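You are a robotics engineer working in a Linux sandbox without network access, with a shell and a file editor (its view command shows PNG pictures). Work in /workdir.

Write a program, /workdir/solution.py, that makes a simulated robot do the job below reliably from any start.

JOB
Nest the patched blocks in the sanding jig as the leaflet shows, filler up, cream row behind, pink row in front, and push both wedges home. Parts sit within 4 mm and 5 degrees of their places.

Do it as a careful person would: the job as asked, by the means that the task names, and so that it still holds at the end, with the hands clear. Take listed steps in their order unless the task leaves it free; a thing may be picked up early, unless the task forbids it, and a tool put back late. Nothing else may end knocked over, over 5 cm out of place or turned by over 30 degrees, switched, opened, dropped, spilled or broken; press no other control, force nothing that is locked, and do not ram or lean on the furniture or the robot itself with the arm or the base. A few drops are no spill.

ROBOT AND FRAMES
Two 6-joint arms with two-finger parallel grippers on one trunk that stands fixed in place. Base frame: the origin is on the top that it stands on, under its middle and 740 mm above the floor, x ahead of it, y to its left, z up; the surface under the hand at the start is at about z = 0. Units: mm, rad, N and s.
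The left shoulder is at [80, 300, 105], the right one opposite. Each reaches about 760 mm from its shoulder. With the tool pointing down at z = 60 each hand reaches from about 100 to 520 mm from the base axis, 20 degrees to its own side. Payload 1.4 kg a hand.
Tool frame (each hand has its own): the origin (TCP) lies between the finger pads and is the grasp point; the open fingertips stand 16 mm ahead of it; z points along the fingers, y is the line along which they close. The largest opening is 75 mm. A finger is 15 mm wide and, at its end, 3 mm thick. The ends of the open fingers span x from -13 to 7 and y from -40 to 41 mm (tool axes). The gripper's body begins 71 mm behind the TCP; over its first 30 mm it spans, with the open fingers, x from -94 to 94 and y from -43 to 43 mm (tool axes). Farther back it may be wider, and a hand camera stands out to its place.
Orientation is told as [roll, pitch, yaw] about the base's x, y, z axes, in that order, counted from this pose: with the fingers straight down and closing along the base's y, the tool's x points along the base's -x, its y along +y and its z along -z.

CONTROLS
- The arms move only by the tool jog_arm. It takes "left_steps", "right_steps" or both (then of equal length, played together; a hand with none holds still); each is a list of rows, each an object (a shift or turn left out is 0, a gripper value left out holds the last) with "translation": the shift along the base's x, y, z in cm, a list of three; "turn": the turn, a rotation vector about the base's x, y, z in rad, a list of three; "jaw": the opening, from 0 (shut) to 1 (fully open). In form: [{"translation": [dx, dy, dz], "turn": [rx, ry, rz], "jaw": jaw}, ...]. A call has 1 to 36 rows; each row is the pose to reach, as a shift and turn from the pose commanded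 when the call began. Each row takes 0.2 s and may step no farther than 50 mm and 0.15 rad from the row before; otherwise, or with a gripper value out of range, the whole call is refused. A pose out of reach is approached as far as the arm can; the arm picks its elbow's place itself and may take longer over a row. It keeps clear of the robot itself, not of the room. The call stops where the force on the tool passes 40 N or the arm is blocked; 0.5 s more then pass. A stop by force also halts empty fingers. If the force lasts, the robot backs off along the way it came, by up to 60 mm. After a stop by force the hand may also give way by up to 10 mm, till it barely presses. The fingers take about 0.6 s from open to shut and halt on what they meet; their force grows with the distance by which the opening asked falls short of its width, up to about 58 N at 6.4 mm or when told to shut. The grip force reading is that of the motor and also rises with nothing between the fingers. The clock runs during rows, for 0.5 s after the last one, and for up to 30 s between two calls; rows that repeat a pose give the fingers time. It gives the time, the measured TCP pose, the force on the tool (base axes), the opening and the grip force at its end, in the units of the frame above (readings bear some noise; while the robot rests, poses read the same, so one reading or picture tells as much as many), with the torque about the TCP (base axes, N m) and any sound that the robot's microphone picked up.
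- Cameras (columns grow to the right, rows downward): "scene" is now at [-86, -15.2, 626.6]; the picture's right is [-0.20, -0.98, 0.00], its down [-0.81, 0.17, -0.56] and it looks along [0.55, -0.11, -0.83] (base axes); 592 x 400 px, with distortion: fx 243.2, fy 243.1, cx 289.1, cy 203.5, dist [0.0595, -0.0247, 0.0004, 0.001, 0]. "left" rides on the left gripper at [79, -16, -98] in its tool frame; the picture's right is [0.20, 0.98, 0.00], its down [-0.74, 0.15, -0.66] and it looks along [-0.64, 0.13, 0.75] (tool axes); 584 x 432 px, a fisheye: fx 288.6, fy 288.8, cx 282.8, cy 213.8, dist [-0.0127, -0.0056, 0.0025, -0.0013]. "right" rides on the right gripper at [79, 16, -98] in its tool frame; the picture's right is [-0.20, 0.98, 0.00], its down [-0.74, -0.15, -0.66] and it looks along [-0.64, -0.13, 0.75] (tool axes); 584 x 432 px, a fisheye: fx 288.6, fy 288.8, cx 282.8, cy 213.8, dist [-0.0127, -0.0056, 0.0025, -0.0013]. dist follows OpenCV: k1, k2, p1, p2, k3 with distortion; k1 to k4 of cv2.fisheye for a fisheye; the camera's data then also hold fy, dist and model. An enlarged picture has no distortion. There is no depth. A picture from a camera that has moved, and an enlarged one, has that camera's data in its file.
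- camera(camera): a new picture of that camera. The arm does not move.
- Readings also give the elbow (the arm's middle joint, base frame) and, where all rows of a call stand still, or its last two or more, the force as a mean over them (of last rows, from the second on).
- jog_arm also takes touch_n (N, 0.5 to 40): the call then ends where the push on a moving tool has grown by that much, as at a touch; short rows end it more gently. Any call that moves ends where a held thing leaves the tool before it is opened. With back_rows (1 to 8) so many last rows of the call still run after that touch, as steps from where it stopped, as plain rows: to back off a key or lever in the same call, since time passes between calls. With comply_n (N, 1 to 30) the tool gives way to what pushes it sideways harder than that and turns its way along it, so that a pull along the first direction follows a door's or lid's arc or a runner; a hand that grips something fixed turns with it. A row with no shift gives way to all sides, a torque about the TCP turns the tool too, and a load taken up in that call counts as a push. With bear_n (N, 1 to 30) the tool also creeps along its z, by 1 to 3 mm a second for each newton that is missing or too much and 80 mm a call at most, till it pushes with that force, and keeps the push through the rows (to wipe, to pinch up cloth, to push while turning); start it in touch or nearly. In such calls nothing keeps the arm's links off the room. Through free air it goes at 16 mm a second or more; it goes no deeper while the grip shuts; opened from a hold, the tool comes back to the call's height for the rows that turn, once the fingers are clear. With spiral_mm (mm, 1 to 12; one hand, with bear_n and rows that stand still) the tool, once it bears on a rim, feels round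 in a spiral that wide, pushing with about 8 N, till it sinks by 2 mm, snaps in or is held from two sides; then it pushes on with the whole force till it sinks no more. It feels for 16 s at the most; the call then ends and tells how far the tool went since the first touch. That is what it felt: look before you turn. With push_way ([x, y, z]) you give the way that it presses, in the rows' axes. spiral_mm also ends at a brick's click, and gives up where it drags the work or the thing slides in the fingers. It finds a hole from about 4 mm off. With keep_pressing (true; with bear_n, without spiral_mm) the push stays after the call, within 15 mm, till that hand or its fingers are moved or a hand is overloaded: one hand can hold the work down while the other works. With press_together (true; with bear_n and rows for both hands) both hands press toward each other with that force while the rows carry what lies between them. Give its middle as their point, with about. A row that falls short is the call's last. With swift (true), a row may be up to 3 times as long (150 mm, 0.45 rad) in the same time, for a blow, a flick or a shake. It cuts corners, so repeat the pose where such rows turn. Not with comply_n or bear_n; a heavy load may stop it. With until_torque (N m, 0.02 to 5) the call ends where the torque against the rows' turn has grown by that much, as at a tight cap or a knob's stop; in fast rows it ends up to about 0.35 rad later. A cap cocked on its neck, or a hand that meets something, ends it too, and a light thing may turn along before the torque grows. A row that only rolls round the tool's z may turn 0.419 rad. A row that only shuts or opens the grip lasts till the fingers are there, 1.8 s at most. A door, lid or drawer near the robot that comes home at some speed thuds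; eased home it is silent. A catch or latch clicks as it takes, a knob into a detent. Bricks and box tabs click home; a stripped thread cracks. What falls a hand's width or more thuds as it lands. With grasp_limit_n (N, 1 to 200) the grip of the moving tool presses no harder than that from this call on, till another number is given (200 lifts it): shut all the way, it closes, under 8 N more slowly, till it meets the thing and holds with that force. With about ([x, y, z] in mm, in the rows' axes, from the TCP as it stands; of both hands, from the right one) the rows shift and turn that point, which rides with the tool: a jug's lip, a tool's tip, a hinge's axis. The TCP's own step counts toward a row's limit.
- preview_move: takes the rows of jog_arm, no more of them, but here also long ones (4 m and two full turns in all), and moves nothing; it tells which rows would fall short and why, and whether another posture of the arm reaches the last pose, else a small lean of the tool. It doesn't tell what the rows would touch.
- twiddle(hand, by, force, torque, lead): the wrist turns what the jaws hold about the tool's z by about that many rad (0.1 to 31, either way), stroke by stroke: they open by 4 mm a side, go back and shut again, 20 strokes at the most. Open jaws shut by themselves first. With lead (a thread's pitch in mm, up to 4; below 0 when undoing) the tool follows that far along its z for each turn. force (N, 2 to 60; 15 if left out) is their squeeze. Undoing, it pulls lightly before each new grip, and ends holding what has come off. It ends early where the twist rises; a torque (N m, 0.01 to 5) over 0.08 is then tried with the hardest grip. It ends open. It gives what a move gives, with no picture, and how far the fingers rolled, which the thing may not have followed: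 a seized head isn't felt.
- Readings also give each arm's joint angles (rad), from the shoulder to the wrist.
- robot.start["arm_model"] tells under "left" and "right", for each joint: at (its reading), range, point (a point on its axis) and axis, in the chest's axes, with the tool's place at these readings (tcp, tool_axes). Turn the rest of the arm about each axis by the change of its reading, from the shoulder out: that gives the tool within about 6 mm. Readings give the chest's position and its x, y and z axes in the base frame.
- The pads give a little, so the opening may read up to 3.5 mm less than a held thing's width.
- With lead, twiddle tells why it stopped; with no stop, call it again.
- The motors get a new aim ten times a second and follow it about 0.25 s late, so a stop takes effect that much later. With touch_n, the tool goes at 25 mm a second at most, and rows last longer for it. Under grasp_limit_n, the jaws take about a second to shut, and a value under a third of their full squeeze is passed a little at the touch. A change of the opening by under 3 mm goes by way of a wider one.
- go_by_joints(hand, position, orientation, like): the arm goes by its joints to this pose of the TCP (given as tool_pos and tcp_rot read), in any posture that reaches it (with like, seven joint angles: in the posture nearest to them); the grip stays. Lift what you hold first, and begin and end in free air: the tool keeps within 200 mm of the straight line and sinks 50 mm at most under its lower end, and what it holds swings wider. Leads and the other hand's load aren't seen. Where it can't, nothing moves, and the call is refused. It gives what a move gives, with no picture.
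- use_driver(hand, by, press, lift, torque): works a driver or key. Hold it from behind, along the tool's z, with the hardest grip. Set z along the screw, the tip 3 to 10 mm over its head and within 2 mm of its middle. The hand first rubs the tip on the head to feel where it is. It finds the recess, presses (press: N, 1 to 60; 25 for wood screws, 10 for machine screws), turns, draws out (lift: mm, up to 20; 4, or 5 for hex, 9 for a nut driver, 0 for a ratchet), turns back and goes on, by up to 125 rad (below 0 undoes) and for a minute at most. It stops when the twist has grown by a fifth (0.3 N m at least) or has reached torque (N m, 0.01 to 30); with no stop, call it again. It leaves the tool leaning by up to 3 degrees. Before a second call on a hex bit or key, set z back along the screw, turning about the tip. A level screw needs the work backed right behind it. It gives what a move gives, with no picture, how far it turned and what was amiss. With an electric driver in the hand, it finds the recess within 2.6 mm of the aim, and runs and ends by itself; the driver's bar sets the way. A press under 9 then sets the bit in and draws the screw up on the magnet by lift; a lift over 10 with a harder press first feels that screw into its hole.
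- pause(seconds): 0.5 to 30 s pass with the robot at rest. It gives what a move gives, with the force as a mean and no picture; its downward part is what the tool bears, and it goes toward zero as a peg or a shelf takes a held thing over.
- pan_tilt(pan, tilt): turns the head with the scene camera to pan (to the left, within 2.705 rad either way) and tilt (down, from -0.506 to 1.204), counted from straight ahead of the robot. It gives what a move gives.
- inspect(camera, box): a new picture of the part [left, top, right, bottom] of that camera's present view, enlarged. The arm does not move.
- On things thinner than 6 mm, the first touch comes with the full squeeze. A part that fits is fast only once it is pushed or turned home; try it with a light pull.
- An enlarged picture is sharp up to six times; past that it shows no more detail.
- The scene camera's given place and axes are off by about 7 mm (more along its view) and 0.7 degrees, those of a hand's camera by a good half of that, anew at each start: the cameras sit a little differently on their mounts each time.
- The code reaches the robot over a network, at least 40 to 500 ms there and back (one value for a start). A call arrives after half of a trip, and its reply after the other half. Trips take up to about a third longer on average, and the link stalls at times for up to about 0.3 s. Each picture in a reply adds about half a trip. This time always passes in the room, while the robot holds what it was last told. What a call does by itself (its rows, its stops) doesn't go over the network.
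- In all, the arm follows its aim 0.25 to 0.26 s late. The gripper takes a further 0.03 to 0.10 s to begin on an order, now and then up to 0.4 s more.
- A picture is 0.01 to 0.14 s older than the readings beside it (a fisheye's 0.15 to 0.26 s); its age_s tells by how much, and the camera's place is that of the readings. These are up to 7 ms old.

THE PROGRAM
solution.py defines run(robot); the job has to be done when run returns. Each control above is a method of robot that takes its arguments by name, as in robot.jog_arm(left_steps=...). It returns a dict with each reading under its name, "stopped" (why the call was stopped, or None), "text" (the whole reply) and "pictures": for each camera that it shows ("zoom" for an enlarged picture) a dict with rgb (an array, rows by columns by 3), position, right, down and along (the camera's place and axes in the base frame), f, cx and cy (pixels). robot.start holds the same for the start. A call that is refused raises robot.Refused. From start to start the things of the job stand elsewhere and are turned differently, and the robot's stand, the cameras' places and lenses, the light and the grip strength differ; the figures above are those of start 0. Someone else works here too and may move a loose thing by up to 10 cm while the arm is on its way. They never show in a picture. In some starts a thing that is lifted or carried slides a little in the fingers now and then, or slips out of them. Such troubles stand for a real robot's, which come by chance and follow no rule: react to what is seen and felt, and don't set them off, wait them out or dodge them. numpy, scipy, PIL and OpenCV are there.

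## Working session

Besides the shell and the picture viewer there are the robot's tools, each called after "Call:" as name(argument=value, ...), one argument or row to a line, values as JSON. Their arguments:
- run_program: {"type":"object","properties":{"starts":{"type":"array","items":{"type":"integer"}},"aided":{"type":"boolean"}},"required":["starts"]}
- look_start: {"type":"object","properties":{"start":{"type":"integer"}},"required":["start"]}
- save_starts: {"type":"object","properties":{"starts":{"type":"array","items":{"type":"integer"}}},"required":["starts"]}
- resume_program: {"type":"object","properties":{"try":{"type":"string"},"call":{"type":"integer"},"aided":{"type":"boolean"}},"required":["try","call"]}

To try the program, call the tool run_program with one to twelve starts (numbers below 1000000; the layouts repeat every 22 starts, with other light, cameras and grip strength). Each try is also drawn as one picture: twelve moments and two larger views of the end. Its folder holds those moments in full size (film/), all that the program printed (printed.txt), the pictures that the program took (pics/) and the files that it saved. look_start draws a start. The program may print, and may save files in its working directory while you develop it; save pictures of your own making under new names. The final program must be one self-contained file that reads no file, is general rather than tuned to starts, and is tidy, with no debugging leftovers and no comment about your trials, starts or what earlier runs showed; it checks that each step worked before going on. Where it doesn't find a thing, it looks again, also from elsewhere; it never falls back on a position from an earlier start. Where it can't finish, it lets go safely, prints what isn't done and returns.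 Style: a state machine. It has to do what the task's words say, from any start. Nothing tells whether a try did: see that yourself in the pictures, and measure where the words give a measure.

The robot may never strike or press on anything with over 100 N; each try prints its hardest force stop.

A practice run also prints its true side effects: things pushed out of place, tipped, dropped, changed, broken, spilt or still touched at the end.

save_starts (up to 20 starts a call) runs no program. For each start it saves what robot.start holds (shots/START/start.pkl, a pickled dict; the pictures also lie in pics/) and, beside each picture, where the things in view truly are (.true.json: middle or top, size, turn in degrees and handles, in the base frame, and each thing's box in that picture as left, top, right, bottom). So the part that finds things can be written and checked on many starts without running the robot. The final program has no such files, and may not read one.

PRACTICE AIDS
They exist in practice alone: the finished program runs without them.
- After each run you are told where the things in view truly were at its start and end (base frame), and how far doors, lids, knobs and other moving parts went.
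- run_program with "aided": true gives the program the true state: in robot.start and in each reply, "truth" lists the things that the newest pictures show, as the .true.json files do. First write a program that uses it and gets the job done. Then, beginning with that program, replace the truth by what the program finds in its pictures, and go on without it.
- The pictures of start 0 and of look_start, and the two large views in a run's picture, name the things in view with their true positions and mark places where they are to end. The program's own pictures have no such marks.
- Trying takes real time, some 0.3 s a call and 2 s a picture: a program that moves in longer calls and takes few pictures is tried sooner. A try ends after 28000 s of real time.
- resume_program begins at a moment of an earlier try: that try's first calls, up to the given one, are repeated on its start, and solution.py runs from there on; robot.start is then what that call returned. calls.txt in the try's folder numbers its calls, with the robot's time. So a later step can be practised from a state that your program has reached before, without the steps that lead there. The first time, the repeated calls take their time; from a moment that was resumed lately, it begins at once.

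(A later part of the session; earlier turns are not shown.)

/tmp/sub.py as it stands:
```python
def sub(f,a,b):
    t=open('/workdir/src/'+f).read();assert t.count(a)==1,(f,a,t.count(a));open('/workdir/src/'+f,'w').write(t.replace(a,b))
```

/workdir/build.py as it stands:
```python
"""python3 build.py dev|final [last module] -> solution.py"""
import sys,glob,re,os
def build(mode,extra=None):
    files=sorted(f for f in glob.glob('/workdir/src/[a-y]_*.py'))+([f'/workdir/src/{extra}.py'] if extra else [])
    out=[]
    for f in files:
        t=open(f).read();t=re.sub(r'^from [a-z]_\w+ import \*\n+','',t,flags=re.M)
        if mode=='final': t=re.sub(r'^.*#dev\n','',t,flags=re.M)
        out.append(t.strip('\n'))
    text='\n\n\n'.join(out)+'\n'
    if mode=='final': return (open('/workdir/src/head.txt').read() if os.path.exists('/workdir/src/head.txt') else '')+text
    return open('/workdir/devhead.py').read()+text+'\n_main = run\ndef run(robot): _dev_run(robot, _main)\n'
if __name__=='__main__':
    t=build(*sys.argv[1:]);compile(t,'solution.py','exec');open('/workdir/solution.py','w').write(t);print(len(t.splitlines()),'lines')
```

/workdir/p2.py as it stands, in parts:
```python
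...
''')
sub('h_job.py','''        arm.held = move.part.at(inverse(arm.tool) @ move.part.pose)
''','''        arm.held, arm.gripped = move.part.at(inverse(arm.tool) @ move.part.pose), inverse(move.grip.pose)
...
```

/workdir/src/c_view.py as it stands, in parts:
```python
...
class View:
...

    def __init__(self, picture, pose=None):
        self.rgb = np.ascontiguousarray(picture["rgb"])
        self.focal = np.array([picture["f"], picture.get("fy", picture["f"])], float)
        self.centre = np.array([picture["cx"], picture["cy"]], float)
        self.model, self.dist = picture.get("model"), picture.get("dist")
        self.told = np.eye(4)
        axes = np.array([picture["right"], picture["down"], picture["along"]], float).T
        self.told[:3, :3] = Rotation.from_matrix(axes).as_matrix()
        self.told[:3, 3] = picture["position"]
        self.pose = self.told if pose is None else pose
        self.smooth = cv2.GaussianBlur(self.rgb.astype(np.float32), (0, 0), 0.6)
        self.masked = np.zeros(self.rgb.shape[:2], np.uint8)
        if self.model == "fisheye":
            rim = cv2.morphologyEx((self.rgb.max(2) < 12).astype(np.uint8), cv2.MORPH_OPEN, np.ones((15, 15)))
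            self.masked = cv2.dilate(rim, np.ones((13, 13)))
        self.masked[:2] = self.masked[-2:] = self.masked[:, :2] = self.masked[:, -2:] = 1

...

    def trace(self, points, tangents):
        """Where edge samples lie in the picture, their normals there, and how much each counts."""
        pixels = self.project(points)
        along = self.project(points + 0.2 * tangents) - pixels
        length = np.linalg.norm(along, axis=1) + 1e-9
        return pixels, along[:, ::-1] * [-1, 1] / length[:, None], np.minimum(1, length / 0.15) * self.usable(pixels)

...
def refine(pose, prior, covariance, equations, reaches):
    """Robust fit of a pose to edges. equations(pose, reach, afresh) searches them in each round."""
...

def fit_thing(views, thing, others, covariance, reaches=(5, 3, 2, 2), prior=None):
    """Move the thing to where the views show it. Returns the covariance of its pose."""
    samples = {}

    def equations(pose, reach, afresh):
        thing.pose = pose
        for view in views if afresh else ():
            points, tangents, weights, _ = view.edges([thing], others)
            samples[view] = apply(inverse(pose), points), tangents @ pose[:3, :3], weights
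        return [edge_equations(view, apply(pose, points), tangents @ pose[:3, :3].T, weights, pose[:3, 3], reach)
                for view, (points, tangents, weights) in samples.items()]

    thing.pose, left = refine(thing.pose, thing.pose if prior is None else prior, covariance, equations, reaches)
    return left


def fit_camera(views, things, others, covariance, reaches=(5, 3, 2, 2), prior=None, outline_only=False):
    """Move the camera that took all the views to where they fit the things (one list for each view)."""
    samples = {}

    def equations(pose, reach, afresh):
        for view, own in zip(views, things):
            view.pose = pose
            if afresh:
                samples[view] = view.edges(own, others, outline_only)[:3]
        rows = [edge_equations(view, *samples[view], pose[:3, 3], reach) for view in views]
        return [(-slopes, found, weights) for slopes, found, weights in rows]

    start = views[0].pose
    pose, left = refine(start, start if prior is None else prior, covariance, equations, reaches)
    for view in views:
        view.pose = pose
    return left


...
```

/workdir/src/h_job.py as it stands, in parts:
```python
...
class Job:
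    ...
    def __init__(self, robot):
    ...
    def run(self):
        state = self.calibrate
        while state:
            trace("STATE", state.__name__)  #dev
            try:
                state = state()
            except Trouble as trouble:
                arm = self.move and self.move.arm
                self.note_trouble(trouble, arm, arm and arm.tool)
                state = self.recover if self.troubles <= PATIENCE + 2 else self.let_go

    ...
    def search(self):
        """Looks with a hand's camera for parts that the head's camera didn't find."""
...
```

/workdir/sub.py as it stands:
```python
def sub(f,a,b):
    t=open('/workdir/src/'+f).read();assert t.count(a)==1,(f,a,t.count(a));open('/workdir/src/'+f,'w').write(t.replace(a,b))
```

```bash
cd /workdir; cat src/d_find.py
```

```text
from c_view import *


# ---------------------------------------------------------------- finding things

# Tones are log(red / green), log(green / blue) and log(green), each less that of the table.
TONES = {BLOCK: ((-0.17, -0.12, 0.15), (0.2, 0.13, 1.5)), BAR: ((0.17, 0.07, -0.8), (0.45, 0.35, 0.1)),
         WEDGE: ((0.55, -0.5, -3.0), (4.0, 1.0, 0.2)), JIG: ((0.08, 0.16, -0.2), (0.32, 0.5, 0.7))}
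TONE_SLACK = np.array([0.08, 0.08, 0.25])
LYING = spread(3, 0.001, 0.001, 4)
NEAR_BY = draws(spread(4, 0.001, 0.001, 3), 3000)
AROUND = lattice(np.arange(-42, 43, 3), np.arange(-42, 43, 3), [0], [0], [0], np.arange(-5, 6, 5) * DEG)


def tones_of(rgb):
    red, green, blue = np.moveaxis(np.log(rgb + 4.0), -1, 0)
    return np.stack([red - green, green - blue, green], -1)


def likeness(tones, shape):
    low, high = TONES[shape]
    return np.clip(1 - np.maximum(low - tones, tones - high) / TONE_SLACK, 0, 1).prod(-1)


class Area:
    """A level rectangle, given by a frame and its bounds in that frame."""

    def __init__(self, frame, x, y):
        self.frame, self.x, self.y = frame, x, y

    def grid(self, pitch, z):
        x, y = np.meshgrid(np.arange(*self.x, pitch), np.arange(*self.y, pitch))
        return apply(self.frame, np.stack([x, y, np.full(x.shape, z)], -1))


def note_table_tone(view, area, things):
    """Gives the view the tone of the bare table in it."""
    pixels = view.project(area.grid(8, 0)).reshape(-1, 2)
    pixels = np.rint(pixels[view.usable(pixels)]).astype(int)
    bare = pixels[view.cover(things)[pixels[:, 1], pixels[:, 0]] == 0]
    samples = view.smooth[bare[:, 1], bare[:, 0]] if len(bare) > 20 else view.smooth.reshape(-1, 3)
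    view.table = np.median(tones_of(samples), axis=0)


def top_face(shape, pitch):
    """Samples of the shape's top: along its outline, their directions, and inside it."""
    on_top = (shape.points[:, 2] > shape.height - 0.1) & (shape.weights == 1)
    some = slice(None, None, 1 + on_top.sum() // 70)
    tangents = shape.tangents[on_top][some]
    inside = lattice(np.arange(shape.low[0], shape.high[0], pitch), np.arange(shape.low[1], shape.high[1], pitch),
                     [shape.height])
    inside = inside[shape.gap(inside - [0, 0, 3]) < -2.5]
    for pose, radius, _ in shape.ovals:
        inside = inside[np.linalg.norm(inside - pose[:3, 3], axis=1) > radius + 1.5]
    inside = inside[np.random.default_rng(0).permutation(len(inside))[:30]]
    return shape.points[on_top][some], np.arctan2(tangents[:, 1], tangents[:, 0]), inside


def plan_of(views, shape, ground):
    """The views laid on a plane: how much each spot is an edge in 18 directions, and of the shape's tone."""
    total = np.zeros(ground.shape[:2] + (4,), np.float32)
    for view in views:
        pixels = view.project(ground)
        valid = cv2.erode(view.usable(pixels).astype(np.uint8), np.ones((3, 3))).astype(np.float32)
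        tones = (tones_of(view.colours(pixels)) - view.table).astype(np.float32)
        gx, gy = (cv2.Sobel(tones, -1, *order, scale=1 / 8) * np.float32([2.5, 2.5, 1]) for order in ((1, 0), (0, 1)))
        norm = (gx * gx + gy * gy).sum(2) + 0.04 ** 2
        layers = (gy * gy - gx * gx).sum(2) / norm, -2 * (gx * gy).sum(2) / norm, likeness(tones, shape), valid
        total += np.dstack(layers) * valid[..., None]
    unseen = total[..., 3] == 0
    cosine, sine, tone = np.moveaxis(total[..., :3] / np.maximum(total[..., 3:], 1), -1, 0)
    edges = [np.clip((cosine * np.cos(a) + sine * np.sin(a) - 0.4) / 0.5, 0, 1) for a in np.arange(18) * 20 * DEG]
    return ([np.where(unseen, 0.3, cv2.GaussianBlur(edge, (0, 0), 0.7)).astype(np.float32) for edge in edges],
            np.where(unseen, 0.3, tone).astype(np.float32))


def candidates(views, shape, area, floor, count, pitch=2.0):
    """The likeliest poses of the shape, lying on the given floor within the area."""
    ground = area.grid(pitch, floor + shape.height)
    edges, tone = plan_of(views, shape, ground)
    outline, directions, inside = top_face(shape, 3)
    rows, cols = tone.shape
    pad = int(shape.radius / pitch) + 2
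    edges, tone = [np.pad(edge, pad) for edge in edges], np.pad(tone, pad)

    def mean_over(maps, points, yaw):
        total = np.zeros((rows, cols), np.float32)
        for layer, (x, y) in zip(maps, np.rint(apply(turn(z=yaw), points)[:, :2] / pitch).astype(int) + pad):
            total += layer[y:y + rows, x:x + cols]
        return total / len(points)

    best, best_yaw = np.zeros((2, rows, cols), np.float32)
    for yaw in np.arange(0, np.pi if shape is BAR else 2 * np.pi, 1.8 * pitch / shape.radius):
        bins = np.rint((directions + yaw) / (10 * DEG)).astype(int) % 18
        score = mean_over([edges[k] for k in bins], outline, yaw) * mean_over([tone] * len(inside), inside, yaw)
        best_yaw[score > best] = yaw
        np.maximum(best, score, out=best)
    poses = []
    while len(poses) < count and best.max() > 0.12:
        row, col = np.unravel_index(best.argmax(), best.shape)
        poses.append(planar(*ground[row, col, :2], best_yaw[row, col] + yaw_of(area.frame), floor))
        taken = (120, 8) if shape is BAR else (14, 14)
        cv2.ellipse(best, (int(col), int(row)), [int(radius / pitch) for radius in taken],
                    float(best_yaw[row, col] / DEG), 0, 360, 0, -1)
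    return poses


def patches(views, shape, area, count, pitch=4.0):
    """The spots in the area where a small patch has the shape's tone."""
    ground = area.grid(pitch, 20)
    tone = np.zeros(ground.shape[:2], np.float32)
    for view in views:
        pixels = view.project(ground)
        alike = likeness(tones_of(view.colours(pixels)) - view.table, shape)
        np.maximum(tone, alike ** 4 * view.usable(pixels), out=tone)
    tone, spots = cv2.GaussianBlur(tone, (0, 0), 10 / pitch) - 1.5 * cv2.GaussianBlur(tone, (0, 0), 35 / pitch), []
    while len(spots) < count and tone.max() > 0.2:
        spots.append(ground[np.unravel_index(tone.argmax(), tone.shape)][:2])
        trace("patch", spots[-1], float(tone.max()))  #dev
        tone[np.linalg.norm(ground[..., :2] - spots[-1], axis=-1) < 50] = 0
    return spots


def merit(share, shown):
    """How well a thing explains the edges in some views, for choosing between unlike shapes."""
    return shown * (share - 0.65)


def guesses(views, shapes, pose, count):
    """The shapes, lying anyhow about the pose, where they roughly fit the view that shows most there."""
    view = max(views, key=lambda view: view.usable(view.project(AROUND[:, :3] + pose[:3, 3])).sum())
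    things = [Thing(None, shape, pose @ turn(z=yaw * 15 * DEG)) for shape in shapes for yaw in range(24)]
    for thing in things:
        thing.pose = nudged(thing.pose, best_steps(view, [thing], [], pose[:3, 3], AROUND)[0])
    return sorted(things, key=lambda thing: -merit(*agreement([view], [thing])))[:count]


def tones_at(views, points, others):
    """The tones at those of the points that the views show."""
    tones = [tones_of(view.colours(view.project(points)[None])[0])[view.shows(points, others)] - view.table
             for view in views]
    return np.concatenate(tones)


def refit(views, thing, others, covariance=LYING, trials=NEAR_BY, count=2, blur=1):
    """The thing as the views show it near its pose, the share of its edges borne out and the weight of all."""
    def starts():
        yield thing.pose
        for view in views:
            for step in best_steps(view, [thing], others, thing.pose[:3, 3], trials, count, blur):
                yield nudged(thing.pose, step)

    fits = []
    for pose in starts():
        trial = thing.at(pose)
        fit_thing(views, trial, others, covariance, (5, 3, 2, 2) if blur < 2 or not fits else (9, 7, 5, 3, 2, 2))
        fits.append((trial, *agreement(views, [trial], others)))
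        if fits[-1][1] > 0.9:
            break
    return max(fits, key=lambda fit: fit[1] + 0.04 * (fit is fits[0]))


def lengthwise_miss(views, bar, others):
    """How far along itself the bar lies from its pose: going outward, the first edge across its top is its end."""
    beyond, misses = np.arange(-22, 22, 0.5), []
    for view, end in product(views, (1, -1)):
        lines = np.array([apply(bar.pose, lattice(end * (BAR.high[0] + beyond), [y], [BAR.height]))
                          for y in range(-6, 7, 3)])
        tones = tones_of(view.colours(view.project(lines))) / TONE_SLACK
        shown = np.minimum.accumulate([view.shows(points, others) for points in lines], axis=1)[:, 4:]
        steps = np.median(np.linalg.norm(tones[:, 4:] - tones[:, :-4], axis=2) * shown, axis=0)
        edge = np.argmax(steps > 0.35 + 2 * np.median(steps[:16]))
        if edge:
            misses.append(end * beyond[2 + edge + steps[edge:edge + 5].argmax()])
            trace("edge", misses[-1], float(np.median(steps[:16])), float(steps[:max(1, edge - 2)].max()), float(steps[edge:edge + 5].max()))  #dev
    return np.mean(misses) if misses and np.ptp(misses) < 5 else 0.0


def find_camera(view, things, others, prior, covariance, enough=0.85):
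    """Searches, coarse to fine, where the view was taken. Returns its agreement, pose and that pose's covariance."""
    def moved(scale, trials, count, blur):
        steps = best_steps(view, things, others, view.pose[:3, 3], draws(scale * covariance, trials), count, blur)
        return [nudged(view.pose, -step) for step in steps]

    view.pose, fits = prior, []
    for view.pose in moved(2, 6000, 6, 4):
        for scale, blur in ((0.3, 3), (0.05, 2)):
            view.pose = moved(scale, 2000, 1, blur)[0]
        left = fit_camera([view], [things], others, 2 * covariance, (8, 5, 3, 2, 2), prior)
        fits.append((*agreement([view], things, others), view.pose, left))
        if fits[-1][0] > enough:
            break
    return max(fits, key=lambda fit: fit[0])


def in_sight(views, thing):
    """The views that have a fair part of the thing in them."""
    points = apply(thing.pose, thing.shape.rim[::5])
    return [view for view in views if view.usable(view.project(points)).mean() > 0.15]
```

```bash
cd /workdir; cat > ed.py <<'E'
from sub import sub
sub('h_job.py','''            except Trouble as trouble:
                arm = self.move''','''            except (Trouble, np.linalg.LinAlgError) as trouble:
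                arm = self.move''')
sub('c_view.py','''    def __init__(self, picture, pose=None):''','''    def __init__(self, picture):''')
sub('c_view.py','''        self.pose = self.told if pose is None else pose''','''        self.pose = self.told''')
E
grep -n "View(" src/[a-y]_*.py; python3 ed.py; python3 build.py final; cat > chk.py <<'E'
import ast,re,builtins,collections
src=open('solution.py').read();tree=ast.parse(src)
for i,l in enumerate(src.splitlines(),1):
    if len(l)>120: print('long',i,len(l))
    if l!=l.rstrip(): print('trailing',i)
    if re.search(r'#dev|\bxyw\b|\bU\b|(?<![.\w])trace\(|pickle|open\(|truth',l) and 'def trace' not in l: print('dev',i,l)
names=collections.Counter(re.findall(r'[A-Za-z_]\w*',re.sub(r'#.*','',re.sub(r'""".*?"""','',src,flags=re.S))))
for n in ast.walk(tree):
    if isinstance(n,(ast.FunctionDef,ast.ClassDef)) and names[n.name]<2 and n.name!='__init__': print('unused def',n.name)
loads={n.attr for n in ast.walk(tree) if isinstance(n,ast.Attribute) and isinstance(n.ctx,ast.Load)}
for a in {n.attr for n in ast.walk(tree) if isinstance(n,ast.Attribute) and isinstance(n.ctx,ast.Store)}-loads: print('attr never read',a)
nl={n.id for n in ast.walk(tree) if isinstance(n,ast.Name) and isinstance(n.ctx,ast.Load)}
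for n in tree.body:
    if isinstance(n,ast.Assign):
        for t in ast.walk(n):
            if isinstance(t,ast.Name) and isinstance(t.ctx,ast.Store) and t.id not in nl: print('unused const',t.id)
    if isinstance(n,(ast.Import,ast.ImportFrom)):
        for a in n.names:
            if (a.asname or a.name) not in nl: print('unused import',a.name)
defined={n.id for n in ast.walk(tree) if isinstance(n,ast.Name) and isinstance(n.ctx,ast.Store)}|{n.name for n in ast.walk(tree) if isinstance(n,(ast.FunctionDef,ast.ClassDef,ast.ExceptHandler))}|{n.arg for n in ast.walk(tree) if isinstance(n,ast.arg)}|{a.asname or a.name for n in ast.walk(tree) if isinstance(n,(ast.Import,ast.ImportFrom)) for a in n.names}
print('undefined',nl-defined-set(dir(builtins)))
for f in ast.walk(tree):
    if isinstance(f,ast.FunctionDef):
        ld={n.id for n in ast.walk(f) if isinstance(n,ast.Name) and isinstance(n.ctx,ast.Load)}
        st={n.id for n in ast.walk(f) if isinstance(n,ast.Name) and isinstance(n.ctx,ast.Store)}|{a.arg for a in f.args.args}
        u=st-ld-{'_','self','cls'}
        if u: print('unused local',f.name,u)
        # defaults never overridden
        d=f.args.args[len(f.args.args)-len(f.args.defaults):];off=1 if f.args.args and f.args.args[0].arg in('self','cls') else 0
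        calls=[c for c in ast.walk(tree) if isinstance(c,ast.Call) and (getattr(c.func,'id',None)==f.name or getattr(c.func,'attr',None)==f.name)]
        for a in d:
            k=f.args.args.index(a)-off
            if calls and not any(len(c.args)>k or any(isinstance(x,ast.Starred) for x in c.args) or any(w.arg in(a.arg,None) for w in c.keywords) for c in calls): print('default only',f.name,a.arg)
E
python3 chk.py
```

```text
src/e_arm.py:58:            return View(self.call("camera", camera=camera)["pictures"][camera])
src/e_arm.py:59:        return View(self.call("inspect", camera=camera, box=[int(edge) for edge in box])["pictures"]["zoom"])
2487 lines
undefined set()
default only fit_thing prior
default only patches pitch
unused local suits {'pointing', 'outward'}
unused local suits {'outward'}
```

```bash
cd /workdir; grep -n "fit_thing(" src/[a-y]_*.py; cat > ed.py <<'E'
from sub import sub
sub('c_view.py','''def fit_thing(views, thing, others, covariance, reaches=(5, 3, 2, 2), prior=None):
    """Move the thing to where the views show it. Returns the covariance of its pose."""''','''def fit_thing(views, thing, others, covariance, reaches=(5, 3, 2, 2)):
    """Moves the thing to where the views show it."""''')
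sub('c_view.py','''    thing.pose, left = refine(thing.pose, thing.pose if prior is None else prior, covariance, equations, reaches)
    return left
''','''    thing.pose = refine(thing.pose, thing.pose, covariance, equations, reaches)[0]
''')
sub('c_view.py','''"""Move the camera that took all''','''"""Moves the camera that took all''')
sub('c_view.py','''        self.pose = self.told
''','''        self.pose = self.told
        self.table = None   # the tone of the bare table in it
''')
E
python3 ed.py; python3 build.py final; python3 chk.py; cp -r src old/src_024; cp solution.py old/final_024.py; df -h /workdir | tail -1
```

```text
src/c_view.py:182:def fit_thing(views, thing, others, covariance, reaches=(5, 3, 2, 2), prior=None):
src/d_find.py:156:        fit_thing(views, trial, others, covariance, (5, 3, 2, 2) if blur < 2 or not fits else (9, 7, 5, 3, 2, 2))
src/f_scene.py:79:            fit_thing([whole], jig, [], spread(5, 0.001, 0.001, 2), (3, 2, 2))
src/f_scene.py:97:            fit_thing([whole], leaflet, [], spread(10, 0.001, 0.001, 3), (5, 4, 3, 2, 2))
src/f_scene.py:140:            fit_thing(views, part, others, LYING)
2487 lines
undefined set()
default only patches pitch
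unused local suits {'pointing', 'outward'}
unused local suits {'outward'}
/dev/vda        252G  3.3G   78G   5% /
```

Call:
run_program(
  starts=[212,213,214,215,216,217,218,219,220,221,222,223],
)

```text
start 212: the program ran to its end; ended at 743 s after 398 calls; force stops 0; side effects: none; picture: runs/024_start212/film.png
truly, at the start (base frame, mm): patched cream block middle [264.0, 529.0, 16.0], turned -99.0 degrees; patched cream block middle [126.0, -105.0, 16.0], turned 44.0 degrees; patched cream block middle [330.0, 674.0, 16.0], turned -116.0 degrees; patched cream block middle [337.0, 10.0, 16.0], turned -75.0 degrees; patched cream block middle [448.0, 526.0, 16.0], turned 102.0 degrees; patched cream block middle [509.0, -155.0, 16.0], turned 160.0 degrees; patched pink block middle [251.0, 8.0, 16.0], turned 83.0 degrees; patched pink block middle [231.0, 684.0, 16.0], turned 78.0 degrees; patched pink block middle [291.0, -164.0, 16.0], turned -46.0 degrees; patched pink block middle [331.0, 553.0, 16.0], turned -102.0 degrees; patched pink block middle [420.0, 1.0, 16.0], turned 96.0 degrees; patched pink block middle [439.0, 633.0, 16.0], turned 46.0 degrees; clamp bar middle [180.0, 223.0, 10.0], turned -84.0 degrees; clamp bar middle [241.0, 249.0, 10.0], turned -91.0 degrees; red wedge middle [537.0, 565.0, 12.0], turned -110.0 degrees; red wedge middle [555.0, -27.0, 12.0], turned -62.0 degrees
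truly, at the end (base frame, mm): patched cream block middle [462.0, 235.0, 34.0], turned -90.0 degrees; patched cream block middle [462.0, 336.0, 34.0], turned -90.0 degrees; patched cream block middle [462.0, 184.0, 34.0], turned 90.0 degrees; patched cream block middle [462.0, 135.0, 34.0], turned -90.0 degrees; patched cream block middle [462.0, 385.0, 34.0], turned 90.0 degrees; patched cream block middle [462.0, 285.0, 34.0], turned 90.0 degrees; patched pink block middle [406.0, 285.0, 34.0], turned 90.0 degrees; patched pink block middle [406.0, 235.0, 34.0], turned -90.0 degrees; patched pink block middle [406.0, 135.0, 34.0], turned -90.0 degrees; patched pink block middle [406.0, 335.0, 34.0], turned -90.0 degrees; patched pink block middle [406.0, 184.0, 34.0], turned 90.0 degrees; patched pink block middle [406.0, 385.0, 34.0], turned 90.0 degrees; clamp bar middle [378.0, 261.0, 28.0], turned 90.0 degrees; clamp bar middle [434.0, 260.0, 28.0], turned 90.0 degrees; red wedge middle [349.0, 358.0, 30.0], turned -90.0 degrees; red wedge middle [349.0, 188.0, 30.0], turned -90.0 degrees
trouble: the cream block has slid too far in the fingers
trouble: the cream block is not where it was
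done: all parts sit in their places

start 213: the program ran to its end; ended at 1367 s after 693 calls; force stops 0; side effects: none; picture: runs/024_start213/film.png
truly, at the start (base frame, mm): patched cream block middle [474.0, 445.0, 16.0], turned 36.0 degrees; patched cream block middle [89.0, 70.0, 16.0], turned 57.0 degrees; patched cream block middle [229.0, -51.0, 16.0], turned -124.0 degrees; patched cream block middle [666.0, 289.0, 16.0], turned 54.0 degrees; patched cream block middle [260.0, -223.0, 16.0], turned -156.0 degrees; patched pink block middle [138.0, 3.0, 16.0], turned -151.0 degrees; patched pink block middle [613.0, 496.0, 16.0], turned 73.0 degrees; patched pink block middle [70.0, -86.0, 16.0], turned -112.0 degrees; patched pink block middle [648.0, 373.0, 16.0], turned 50.0 degrees; patched pink block middle [343.0, -131.0, 16.0], turned -152.0 degrees; patched pink block middle [790.0, 376.0, 16.0], turned -133.0 degrees; clamp bar middle [247.0, 310.0, 10.0], turned 33.0 degrees; clamp bar middle [306.0, 222.0, 10.0], turned -131.0 degrees; red wedge middle [771.0, 228.0, 12.0], turned -111.0 degrees; red wedge middle [396.0, -238.0, 12.0], turned 72.0 degrees; leaflet middle [671.0, -108.0, 133.0], turned -131.0 degrees
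truly, at the end (base frame, mm): patched cream block middle [564.0, 123.0, 34.0], turned -135.0 degrees; patched cream block middle [457.0, 15.0, 34.0], turned 45.0 degrees; patched cream block middle [599.0, 158.0, 34.0], turned 45.0 degrees; patched cream block middle [492.0, 51.0, 34.0], turned -135.0 degrees; patched cream block middle [529.0, 88.0, 34.0], turned 45.0 degrees; patched cream block middle [422.0, -19.0, 34.0], turned -135.0 degrees; patched pink block middle [490.0, 128.0, 34.0], turned 45.0 degrees; patched pink block middle [455.0, 93.0, 34.0], turned -135.0 degrees; patched pink block middle [418.0, 56.0, 34.0], turned 45.0 degrees; patched pink block middle [560.0, 197.0, 34.0], turned 45.0 degrees; patched pink block middle [382.0, 21.0, 34.0], turned -135.0 degrees; patched pink block middle [525.0, 163.0, 34.0], turned -135.0 degrees; clamp bar middle [451.0, 129.0, 28.0], turned -135.0 degrees; clamp bar middle [491.0, 90.0, 28.0], turned 45.0 degrees; red wedge middle [379.0, 97.0, 30.0], turned -135.0 degrees; red wedge middle [500.0, 218.0, 30.0], turned -135.0 degrees
done: all parts sit in their places

start 214: the program ran to its end; ended at 1796 s after 826 calls; force stops 0; side effects: none; picture: runs/024_start214/film.png
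truly, at the start (base frame, mm): patched cream block middle [526.0, 422.0, 16.0], turned -126.0 degrees; patched cream block middle [48.0, -82.0, 16.0], turned 44.0 degrees; patched cream block middle [742.0, 461.0, 16.0], turned -149.0 degrees; patched cream block middle [232.0, -38.0, 16.0], turned -120.0 degrees; patched cream block middle [685.0, 305.0, 16.0], turned 61.0 degrees; patched cream block middle [325.0, -251.0, 16.0], turned -39.0 degrees; patched pink block middle [132.0, -4.0, 16.0], turned -131.0 degrees; patched pink block middle [633.0, 518.0, 16.0], turned 72.0 degrees; patched pink block middle [182.0, -147.0, 16.0], turned -69.0 degrees; patched pink block middle [599.0, 331.0, 16.0], turned 51.0 degrees; patched pink block middle [335.0, -138.0, 16.0], turned 54.0 degrees; patched pink block middle [829.0, 353.0, 16.0], turned 148.0 degrees; clamp bar middle [329.0, 259.0, 10.0], turned -136.0 degrees; clamp bar middle [257.0, 336.0, 10.0], turned -139.0 degrees; red wedge middle [727.0, 186.0, 12.0], turned -109.0 degrees; red wedge middle [402.0, -179.0, 12.0], turned -137.0 degrees
truly, at the end (base frame, mm): patched cream block middle [564.0, 123.0, 34.0], turned -135.0 degrees; patched cream block middle [457.0, 15.0, 34.0], turned 45.0 degrees; patched cream block middle [494.0, 53.0, 34.0], turned -135.0 degrees; patched cream block middle [422.0, -19.0, 34.0], turned -135.0 degrees; patched cream block middle [599.0, 158.0, 34.0], turned 45.0 degrees; patched cream block middle [530.0, 88.0, 34.0], turned 45.0 degrees; patched pink block middle [489.0, 127.0, 34.0], turned 45.0 degrees; patched pink block middle [418.0, 56.0, 34.0], turned 45.0 degrees; patched pink block middle [383.0, 21.0, 34.0], turned -135.0 degrees; patched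 pink block middle [559.0, 197.0, 34.0], turned 45.0 degrees; patched pink block middle [453.0, 91.0, 34.0], turned -135.0 degrees; patched pink block middle [524.0, 162.0, 34.0], turned -135.0 degrees; clamp bar middle [451.0, 129.0, 28.0], turned 45.0 degrees; clamp bar middle [490.0, 89.0, 28.0], turned 45.0 degrees; red wedge middle [379.0, 98.0, 30.0], turned -135.0 degrees; red wedge middle [499.0, 218.0, 30.0], turned -135.0 degrees
trouble: the pink block didn't follow the fingers
trouble: the right arm was stopped: stopped in row 7 (right hand): the held thing left the tool; the commanded pose is now the measured one
done: all parts sit in their places

start 215: the program ran to its end; ended at 729 s after 346 calls; force stops 0; side effects: none; picture: runs/024_start215/film.png
truly, at the start (base frame, mm): patched cream block middle [244.0, 327.0, 16.0], turned -52.0 degrees; patched cream block middle [217.0, -316.0, 16.0], turned 19.0 degrees; patched cream block middle [337.0, 457.0, 16.0], turned 179.0 degrees; patched cream block middle [337.0, -196.0, 16.0], turned -76.0 degrees; patched cream block middle [446.0, 342.0, 16.0], turned -117.0 degrees; patched cream block middle [428.0, -319.0, 16.0], turned -97.0 degrees; patched pink block middle [202.0, -225.0, 16.0], turned -93.0 degrees; patched pink block middle [174.0, 447.0, 16.0], turned 175.0 degrees; patched pink block middle [335.0, -365.0, 16.0], turned -44.0 degrees; patched pink block middle [344.0, 295.0, 16.0], turned 118.0 degrees; patched pink block middle [418.0, -201.0, 16.0], turned 92.0 degrees; patched pink block middle [481.0, 446.0, 16.0], turned -6.0 degrees; clamp bar middle [166.0, 18.0, 10.0], turned -105.0 degrees; clamp bar middle [251.0, 73.0, 10.0], turned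 -90.0 degrees; red wedge middle [547.0, 343.0, 12.0], turned -85.0 degrees; red wedge middle [520.0, -153.0, 12.0], turned -75.0 degrees
truly, at the end (base frame, mm): patched cream block middle [462.0, 184.0, 34.0], turned 90.0 degrees; patched cream block middle [462.0, 35.0, 34.0], turned -90.0 degrees; patched cream block middle [462.0, 135.0, 34.0], turned -90.0 degrees; patched cream block middle [462.0, -14.0, 34.0], turned 90.0 degrees; patched cream block middle [462.0, 84.0, 34.0], turned 90.0 degrees; patched cream block middle [462.0, -64.0, 34.0], turned -90.0 degrees; patched pink block middle [406.0, 36.0, 34.0], turned -90.0 degrees; patched pink block middle [406.0, 185.0, 34.0], turned 90.0 degrees; patched pink block middle [406.0, -14.0, 34.0], turned 90.0 degrees; patched pink block middle [406.0, 87.0, 34.0], turned 90.0 degrees; patched pink block middle [406.0, -65.0, 34.0], turned -90.0 degrees; patched pink block middle [406.0, 136.0, 34.0], turned -90.0 degrees; clamp bar middle [434.0, 60.0, 28.0], turned -90.0 degrees; clamp bar middle [378.0, 60.0, 28.0], turned -90.0 degrees; red wedge middle [349.0, 158.0, 30.0], turned -90.0 degrees; red wedge middle [349.0, -13.0, 30.0], turned -90.0 degrees
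done: all parts sit in their places

start 216: the program ran to its end; ended at 769 s after 354 calls; force stops 0; side effects: none; picture: runs/024_start216/film.png
truly, at the start (base frame, mm): patched cream block middle [239.0, 156.0, 16.0], turned -64.0 degrees; patched cream block middle [154.0, -434.0, 16.0], turned 50.0 degrees; patched cream block middle [363.0, 390.0, 16.0], turned -90.0 degrees; patched cream block middle [333.0, -314.0, 16.0], turned -78.0 degrees; patched cream block middle [417.0, 212.0, 16.0], turned 93.0 degrees; patched cream block middle [519.0, -447.0, 16.0], turned -82.0 degrees; patched pink block middle [269.0, -293.0, 16.0], turned -85.0 degrees; patched pink block middle [169.0, 325.0, 16.0], turned 114.0 degrees; patched pink block middle [382.0, -427.0, 16.0], turned -17.0 degrees; patched pink block middle [302.0, 275.0, 16.0], turned 147.0 degrees; patched pink block middle [423.0, -293.0, 16.0], turned 101.0 degrees; patched pink block middle [501.0, 380.0, 16.0], turned -87.0 degrees; clamp bar middle [113.0, 33.0, 10.0], turned 88.0 degrees; clamp bar middle [191.0, -170.0, 10.0], turned 89.0 degrees; red wedge middle [520.0, 256.0, 12.0], turned -174.0 degrees; red wedge middle [491.0, -321.0, 12.0], turned -86.0 degrees
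truly, at the end (base frame, mm): patched cream block middle [462.0, -65.0, 34.0], turned -90.0 degrees; patched cream block middle [462.0, -114.0, 34.0], turned 90.0 degrees; patched cream block middle [462.0, 34.0, 34.0], turned -90.0 degrees; patched cream block middle [462.0, -165.0, 34.0], turned -90.0 degrees; patched cream block middle [462.0, 83.0, 34.0], turned 90.0 degrees; patched cream block middle [462.0, -16.0, 34.0], turned 90.0 degrees; patched pink block middle [406.0, -165.0, 34.0], turned -90.0 degrees; patched pink block middle [406.0, 36.0, 34.0], turned -90.0 degrees; patched pink block middle [406.0, -116.0, 34.0], turned 90.0 degrees; patched pink block middle [406.0, 85.0, 34.0], turned 90.0 degrees; patched pink block middle [406.0, -65.0, 34.0], turned -90.0 degrees; patched pink block middle [406.0, -13.0, 34.0], turned 90.0 degrees; clamp bar middle [434.0, -40.0, 28.0], turned 90.0 degrees; clamp bar middle [378.0, -40.0, 28.0], turned 90.0 degrees; red wedge middle [349.0, -113.0, 30.0], turned -90.0 degrees; red wedge middle [349.0, 57.0, 30.0], turned -90.0 degrees
trouble: the right arm was stopped: stopped in row 8 (right hand): the held thing left the tool; the commanded pose is now the measured one
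done: all parts sit in their places

start 217: the program ran to its end; ended at 1443 s after 740 calls; force stops 0; side effects: none; picture: runs/024_start217/film.png
truly, at the start (base frame, mm): patched cream block middle [120.0, -40.0, 16.0], turned -21.0 degrees; patched cream block middle [437.0, -471.0, 16.0], turned 136.0 degrees; patched cream block middle [139.0, 122.0, 16.0], turned -89.0 degrees; patched cream block middle [585.0, -321.0, 16.0], turned -27.0 degrees; patched cream block middle [303.0, 112.0, 16.0], turned 141.0 degrees; patched cream block middle [775.0, -375.0, 16.0], turned -47.0 degrees; patched pink block middle [525.0, -371.0, 16.0], turned -67.0 degrees; patched pink block middle [43.0, 79.0, 16.0], turned 140.0 degrees; patched pink block middle [231.0, 64.0, 16.0], turned 148.0 degrees; patched pink block middle [687.0, -313.0, 16.0], turned 145.0 degrees; patched pink block middle [255.0, 234.0, 16.0], turned -17.0 degrees; clamp bar middle [285.0, -294.0, 10.0], turned -32.0 degrees; clamp bar middle [320.0, -170.0, 10.0], turned -44.0 degrees; red wedge middle [410.0, 175.0, 12.0], turned -72.0 degrees; red wedge middle [727.0, -216.0, 12.0], turned -53.0 degrees; leaflet middle [724.0, 53.0, 133.0], turned -51.0 degrees
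truly, at the end (base frame, mm): patched cream block middle [550.0, -108.0, 34.0], turned 135.0 degrees; patched cream block middle [584.0, -143.0, 34.0], turned -45.0 degrees; patched cream block middle [443.0, -1.0, 34.0], turned -45.0 degrees; patched cream block middle [514.0, -73.0, 34.0], turned -45.0 degrees; patched cream block middle [408.0, 33.0, 34.0], turned 135.0 degrees; patched cream block middle [479.0, -38.0, 34.0], turned 135.0 degrees; patched pink block middle [438.0, -76.0, 34.0], turned 135.0 degrees; patched pink block middle [474.0, -112.0, 34.0], turned -45.0 degrees; patched pink block middle [545.0, -183.0, 34.0], turned -45.0 degrees; patched pink block middle [368.0, -6.0, 34.0], turned 135.0 degrees; patched pink block middle [511.0, -148.0, 34.0], turned 135.0 degrees; patched pink block middle [403.0, -41.0, 34.0], turned -45.0 degrees; clamp bar middle [436.0, -114.0, 28.0], turned 135.0 degrees; clamp bar middle [477.0, -75.0, 28.0], turned 135.0 degrees; red wedge middle [348.0, -66.0, 30.0], turned -45.0 degrees; red wedge middle [468.0, -186.0, 30.0], turned -45.0 degrees
trouble: the right arm was stopped: stopped in row 9 (right hand): the held thing left the tool; the commanded pose is now the measured one
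trouble: the left arm was stopped: stopped in row 8 (left hand): the held thing left the tool; the commanded pose is now the measured one
trouble: the right arm was stopped: stopped in row 17 (right hand): the held thing left the tool; the commanded pose is now the measured one
trouble: the right arm doesn't reach
trouble: the pink block is not where it was
trouble: the right arm was stopped: stopped in row 10 (right hand): the held thing left the tool; the commanded pose is now the measured one
done: all parts sit in their places

start 218: the program ran to its end; ended at 806 s after 356 calls; force stops 0; side effects: none; picture: runs/024_start218/film.png
truly, at the start (base frame, mm): patched cream block middle [124.0, 64.0, 16.0], turned 6.0 degrees; patched cream block middle [154.0, -431.0, 16.0], turned 78.0 degrees; patched cream block middle [346.0, 315.0, 16.0], turned -147.0 degrees; patched cream block middle [356.0, -336.0, 16.0], turned -78.0 degrees; patched cream block middle [439.0, 195.0, 16.0], turned 104.0 degrees; patched cream block middle [466.0, -471.0, 16.0], turned -91.0 degrees; patched pink block middle [248.0, -366.0, 16.0], turned -135.0 degrees; patched pink block middle [127.0, 175.0, 16.0], turned 111.0 degrees; patched pink block middle [330.0, -523.0, 16.0], turned -76.0 degrees; patched pink block middle [283.0, 165.0, 16.0], turned 111.0 degrees; patched pink block middle [435.0, -340.0, 16.0], turned 76.0 degrees; patched pink block middle [458.0, 350.0, 16.0], turned -88.0 degrees; clamp bar middle [199.0, -106.0, 10.0], turned -91.0 degrees; clamp bar middle [242.0, -79.0, 10.0], turned -90.0 degrees; red wedge middle [513.0, 190.0, 12.0], turned -94.0 degrees; red wedge middle [570.0, -361.0, 12.0], turned 168.0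 degrees
truly, at the end (base frame, mm): patched cream block middle [462.0, -14.0, 34.0], turned -90.0 degrees; patched cream block middle [462.0, -165.0, 34.0], turned 90.0 degrees; patched cream block middle [462.0, 35.0, 34.0], turned 90.0 degrees; patched cream block middle [462.0, -116.0, 34.0], turned -90.0 degrees; patched cream block middle [462.0, -67.0, 34.0], turned 90.0 degrees; patched cream block middle [462.0, -214.0, 34.0], turned -90.0 degrees; patched pink block middle [406.0, -117.0, 34.0], turned -90.0 degrees; patched pink block middle [406.0, -64.0, 34.0], turned 90.0 degrees; patched pink block middle [406.0, -166.0, 34.0], turned 90.0 degrees; patched pink block middle [406.0, 35.0, 34.0], turned 90.0 degrees; patched pink block middle [406.0, -215.0, 34.0], turned -90.0 degrees; patched pink block middle [406.0, -15.0, 34.0], turned -90.0 degrees; clamp bar middle [378.0, -90.0, 28.0], turned -90.0 degrees; clamp bar middle [434.0, -90.0, 28.0], turned -90.0 degrees; red wedge middle [349.0, 8.0, 30.0], turned -90.0 degrees; red wedge middle [349.0, -162.0, 30.0], turned -90.0 degrees
trouble: the cream block is not where it was
done: all parts sit in their places

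start 219: the program ran to its end; ended at 791 s after 383 calls; force stops 0; side effects: none; picture: runs/024_start219/film.png
truly, at the start (base frame, mm): patched cream block middle [223.0, 273.0, 16.0], turned -79.0 degrees; patched cream block middle [149.0, -264.0, 16.0], turned 73.0 degrees; patched cream block middle [337.0, 489.0, 16.0], turned -123.0 degrees; patched cream block middle [361.0, -183.0, 16.0], turned -90.0 degrees; patched cream block middle [436.0, 326.0, 16.0], turned 96.0 degrees; patched cream block middle [501.0, -327.0, 16.0], turned -79.0 degrees; patched pink block middle [237.0, -262.0, 16.0], turned -122.0 degrees; patched pink block middle [131.0, 448.0, 16.0], turned 56.0 degrees; patched pink block middle [381.0, -361.0, 16.0], turned -38.0 degrees; patched pink block middle [297.0, 295.0, 16.0], turned 113.0 degrees; patched pink block middle [444.0, -185.0, 16.0], turned 100.0 degrees; patched pink block middle [483.0, 486.0, 16.0], turned -97.0 degrees; clamp bar middle [186.0, 26.0, 10.0], turned -85.0 degrees; clamp bar middle [238.0, 39.0, 10.0], turned -91.0 degrees; red wedge middle [506.0, 358.0, 12.0], turned -93.0 degrees; red wedge middle [529.0, -182.0, 12.0], turned -81.0 degrees
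truly, at the end (base frame, mm): patched cream block middle [462.0, 185.0, 34.0], turned 90.0 degrees; patched cream block middle [462.0, -15.0, 34.0], turned 90.0 degrees; patched cream block middle [462.0, 136.0, 34.0], turned -90.0 degrees; patched cream block middle [462.0, 34.0, 34.0], turned -90.0 degrees; patched cream block middle [462.0, 83.0, 34.0], turned 90.0 degrees; patched cream block middle [462.0, -64.0, 34.0], turned -90.0 degrees; patched pink block middle [406.0, 33.0, 34.0], turned -90.0 degrees; patched pink block middle [406.0, 136.0, 34.0], turned -90.0 degrees; patched pink block middle [406.0, -16.0, 34.0], turned 90.0 degrees; patched pink block middle [406.0, 185.0, 34.0], turned 90.0 degrees; patched pink block middle [406.0, -65.0, 34.0], turned -90.0 degrees; patched pink block middle [406.0, 87.0, 34.0], turned 90.0 degrees; clamp bar middle [434.0, 59.0, 28.0], turned -90.0 degrees; clamp bar middle [378.0, 60.0, 28.0], turned -90.0 degrees; red wedge middle [349.0, 158.0, 30.0], turned -90.0 degrees; red wedge middle [349.0, -13.0, 30.0], turned -90.0 degrees
done: all parts sit in their places

start 220: the program ran to its end; ended at 948 s after 376 calls; force stops 0; side effects: none; picture: runs/024_start220/film.png
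truly, at the start (base frame, mm): patched cream block middle [240.0, 245.0, 16.0], turned -109.0 degrees; patched cream block middle [339.0, 340.0, 16.0], turned -102.0 degrees; patched cream block middle [341.0, -294.0, 16.0], turned -65.0 degrees; patched cream block middle [508.0, 249.0, 16.0], turned 137.0 degrees; patched cream block middle [560.0, -449.0, 16.0], turned -130.0 degrees; patched pink block middle [249.0, -268.0, 16.0], turned 74.0 degrees; patched pink block middle [200.0, 355.0, 16.0], turned 73.0 degrees; patched pink block middle [414.0, -470.0, 16.0], turned -29.0 degrees; patched pink block middle [412.0, 231.0, 16.0], turned 97.0 degrees; patched pink block middle [443.0, -357.0, 16.0], turned 63.0 degrees; patched pink block middle [427.0, 361.0, 16.0], turned -65.0 degrees; clamp bar middle [119.0, 9.0, 10.0], turned -95.0 degrees; clamp bar middle [239.0, -13.0, 10.0], turned -87.0 degrees; red wedge middle [570.0, 103.0, 12.0], turned -96.0 degrees; red wedge middle [530.0, -320.0, 12.0], turned -70.0 degrees; leaflet middle [713.0, -109.0, 133.0], turned -92.0 degrees
truly, at the end (base frame, mm): patched cream block middle [462.0, 34.0, 34.0], turned -90.0 degrees; patched cream block middle [462.0, -114.0, 34.0], turned 90.0 degrees; patched cream block middle [462.0, 83.0, 34.0], turned 90.0 degrees; patched cream block middle [462.0, -165.0, 34.0], turned -90.0 degrees; patched cream block middle [462.0, -16.0, 34.0], turned 90.0 degrees; patched cream block middle [462.0, -65.0, 34.0], turned -90.0 degrees; patched pink block middle [406.0, -165.0, 34.0], turned -90.0 degrees; patched pink block middle [406.0, -66.0, 34.0], turned -90.0 degrees; patched pink block middle [406.0, -116.0, 34.0], turned 90.0 degrees; patched pink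 block middle [406.0, 35.0, 34.0], turned -90.0 degrees; patched pink block middle [406.0, -14.0, 34.0], turned 90.0 degrees; patched pink block middle [406.0, 85.0, 34.0], turned 90.0 degrees; clamp bar middle [378.0, -40.0, 28.0], turned -90.0 degrees; clamp bar middle [434.0, -39.0, 28.0], turned -90.0 degrees; red wedge middle [349.0, -112.0, 30.0], turned -90.0 degrees; red wedge middle [349.0, 57.0, 30.0], turned -90.0 degrees
done: all parts sit in their places

start 221: the program ran to its end; ended at 886 s after 458 calls; force stops 0; side effects: none; picture: runs/024_start221/film.png
truly, at the start (base frame, mm): patched cream block middle [241.0, 232.0, 16.0], turned 2.0 degrees; patched cream block middle [173.0, -364.0, 16.0], turned 99.0 degrees; patched cream block middle [332.0, 355.0, 16.0], turned -103.0 degrees; patched cream block middle [332.0, -304.0, 16.0], turned -75.0 degrees; patched cream block middle [453.0, 240.0, 16.0], turned 114.0 degrees; patched cream block middle [485.0, -449.0, 16.0], turned -95.0 degrees; patched pink block middle [256.0, -369.0, 16.0], turned -109.0 degrees; patched pink block middle [254.0, 393.0, 16.0], turned 90.0 degrees; patched pink block middle [399.0, -435.0, 16.0], turned -40.0 degrees; patched pink block middle [352.0, 224.0, 16.0], turned 136.0 degrees; patched pink block middle [417.0, -331.0, 16.0], turned 84.0 degrees; patched pink block middle [445.0, 394.0, 16.0], turned -60.0 degrees; clamp bar middle [177.0, -48.0, 10.0], turned -86.0 degrees; clamp bar middle [255.0, -49.0, 10.0], turned -88.0 degrees; red wedge middle [593.0, 229.0, 12.0], turned -76.0 degrees; red wedge middle [513.0, -296.0, 12.0], turned -57.0 degrees
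truly, at the end (base frame, mm): patched cream block middle [462.0, 35.0, 34.0], turned -90.0 degrees; patched cream block middle [462.0, -15.0, 34.0], turned 90.0 degrees; patched cream block middle [462.0, 84.0, 34.0], turned 90.0 degrees; patched cream block middle [462.0, -165.0, 34.0], turned -90.0 degrees; patched cream block middle [462.0, -66.0, 34.0], turned -90.0 degrees; patched cream block middle [462.0, -115.0, 34.0], turned 90.0 degrees; patched pink block middle [406.0, -63.0, 34.0], turned -90.0 degrees; patched pink block middle [406.0, 36.0, 34.0], turned -90.0 degrees; patched pink block middle [406.0, -116.0, 34.0], turned 90.0 degrees; patched pink block middle [406.0, -13.0, 34.0], turned 90.0 degrees; patched pink block middle [406.0, -165.0, 34.0], turned -90.0 degrees; patched pink block middle [406.0, 85.0, 34.0], turned 90.0 degrees; clamp bar middle [378.0, -41.0, 28.0], turned -90.0 degrees; clamp bar middle [434.0, -39.0, 28.0], turned -90.0 degrees; red wedge middle [349.0, 56.0, 30.0], turned -90.0 degrees; red wedge middle [349.0, -113.0, 30.0], turned -90.0 degrees
trouble: the left arm was stopped: stopped in row 8 (left hand): the held thing left the tool; the commanded pose is now the measured one
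trouble: the left arm was stopped: stopped in row 6 (left hand): the held thing left the tool; the commanded pose is now the measured one
done: all parts sit in their places

start 222: the program ran to its end; ended at 669 s after 349 calls; force stops 0; side effects: none; picture: runs/024_start222/film.png
truly, at the start (base frame, mm): patched cream block middle [219.0, 435.0, 16.0], turned -99.0 degrees; patched cream block middle [160.0, -180.0, 16.0], turned 93.0 degrees; patched cream block middle [352.0, 615.0, 16.0], turned 104.0 degrees; patched cream block middle [363.0, -91.0, 16.0], turned -94.0 degrees; patched cream block middle [427.0, 427.0, 16.0], turned 93.0 degrees; patched cream block middle [440.0, -247.0, 16.0], turned -90.0 degrees; patched pink block middle [249.0, -138.0, 16.0], turned -99.0 degrees; patched pink block middle [155.0, 495.0, 16.0], turned 88.0 degrees; patched pink block middle [272.0, -251.0, 16.0], turned -22.0 degrees; patched pink block middle [347.0, 422.0, 16.0], turned -132.0 degrees; patched pink block middle [430.0, -109.0, 16.0], turned 72.0 degrees; patched pink block middle [541.0, 494.0, 16.0], turned -105.0 degrees; clamp bar middle [274.0, 116.0, 10.0], turned -89.0 degrees; clamp bar middle [169.0, 158.0, 10.0], turned -82.0 degrees; red wedge middle [552.0, 358.0, 12.0], turned -130.0 degrees; red wedge middle [502.0, -109.0, 12.0], turned -97.0 degrees
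truly, at the end (base frame, mm): patched cream block middle [462.0, 236.0, 34.0], turned -90.0 degrees; patched cream block middle [462.0, 85.0, 34.0], turned 90.0 degrees; patched cream block middle [462.0, 285.0, 34.0], turned 90.0 degrees; patched cream block middle [462.0, 134.0, 34.0], turned -90.0 degrees; patched cream block middle [462.0, 183.0, 34.0], turned 90.0 degrees; patched cream block middle [462.0, 36.0, 34.0], turned -90.0 degrees; patched pink block middle [406.0, 35.0, 34.0], turned -90.0 degrees; patched pink block middle [406.0, 135.0, 34.0], turned -90.0 degrees; patched pink block middle [406.0, 84.0, 34.0], turned 90.0 degrees; patched pink block middle [406.0, 235.0, 34.0], turned -90.0 degrees; patched pink block middle [406.0, 185.0, 34.0], turned 90.0 degrees; patched pink block middle [406.0, 285.0, 34.0], turned 90.0 degrees; clamp bar middle [434.0, 161.0, 28.0], turned 90.0 degrees; clamp bar middle [378.0, 160.0, 28.0], turned -90.0 degrees; red wedge middle [349.0, 258.0, 30.0], turned -90.0 degrees; red wedge middle [349.0, 87.0, 30.0], turned -90.0 degrees
done: all parts sit in their places

start 223: the program ran to its end; ended at 920 s after 411 calls; force stops 0; side effects: none; picture: runs/024_start223/film.png
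truly, at the start (base frame, mm): patched cream block middle [240.0, 338.0, 16.0], turned -69.0 degrees; patched cream block middle [223.0, -334.0, 16.0], turned 83.0 degrees; patched cream block middle [350.0, 489.0, 16.0], turned 118.0 degrees; patched cream block middle [364.0, -208.0, 16.0], turned -88.0 degrees; patched cream block middle [422.0, 323.0, 16.0], turned -119.0 degrees; patched cream block middle [513.0, -362.0, 16.0], turned -115.0 degrees; patched pink block middle [212.0, -208.0, 16.0], turned -158.0 degrees; patched pink block middle [134.0, 420.0, 16.0], turned 75.0 degrees; patched pink block middle [330.0, -374.0, 16.0], turned -23.0 degrees; patched pink block middle [334.0, 299.0, 16.0], turned 97.0 degrees; patched pink block middle [428.0, -190.0, 16.0], turned 99.0 degrees; patched pink block middle [514.0, 443.0, 16.0], turned 130.0 degrees; clamp bar middle [156.0, 142.0, 10.0], turned 83.0 degrees; clamp bar middle [249.0, 48.0, 10.0], turned -80.0 degrees; red wedge middle [525.0, 332.0, 12.0], turned -132.0 degrees; red wedge middle [534.0, -160.0, 12.0], turned -99.0 degrees
truly, at the end (base frame, mm): patched cream block middle [462.0, 185.0, 34.0], turned 90.0 degrees; patched cream block middle [462.0, -16.0, 34.0], turned 90.0 degrees; patched cream block middle [462.0, 83.0, 34.0], turned 90.0 degrees; patched cream block middle [462.0, -65.0, 34.0], turned -90.0 degrees; patched cream block middle [462.0, 135.0, 34.0], turned -90.0 degrees; patched cream block middle [462.0, 33.0, 34.0], turned -90.0 degrees; patched pink block middle [406.0, 87.0, 34.0], turned 90.0 degrees; patched pink block middle [406.0, 36.0, 34.0], turned -90.0 degrees; patched pink block middle [406.0, -14.0, 34.0], turned 90.0 degrees; patched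 pink block middle [406.0, 136.0, 34.0], turned -90.0 degrees; patched pink block middle [406.0, -65.0, 34.0], turned -90.0 degrees; patched pink block middle [406.0, 185.0, 34.0], turned 90.0 degrees; clamp bar middle [378.0, 60.0, 28.0], turned 90.0 degrees; clamp bar middle [434.0, 61.0, 28.0], turned -90.0 degrees; red wedge middle [349.0, -13.0, 30.0], turned -90.0 degrees; red wedge middle [349.0, 158.0, 30.0], turned -90.0 degrees
trouble: the cream block is not where it was
done: all parts sit in their places
```

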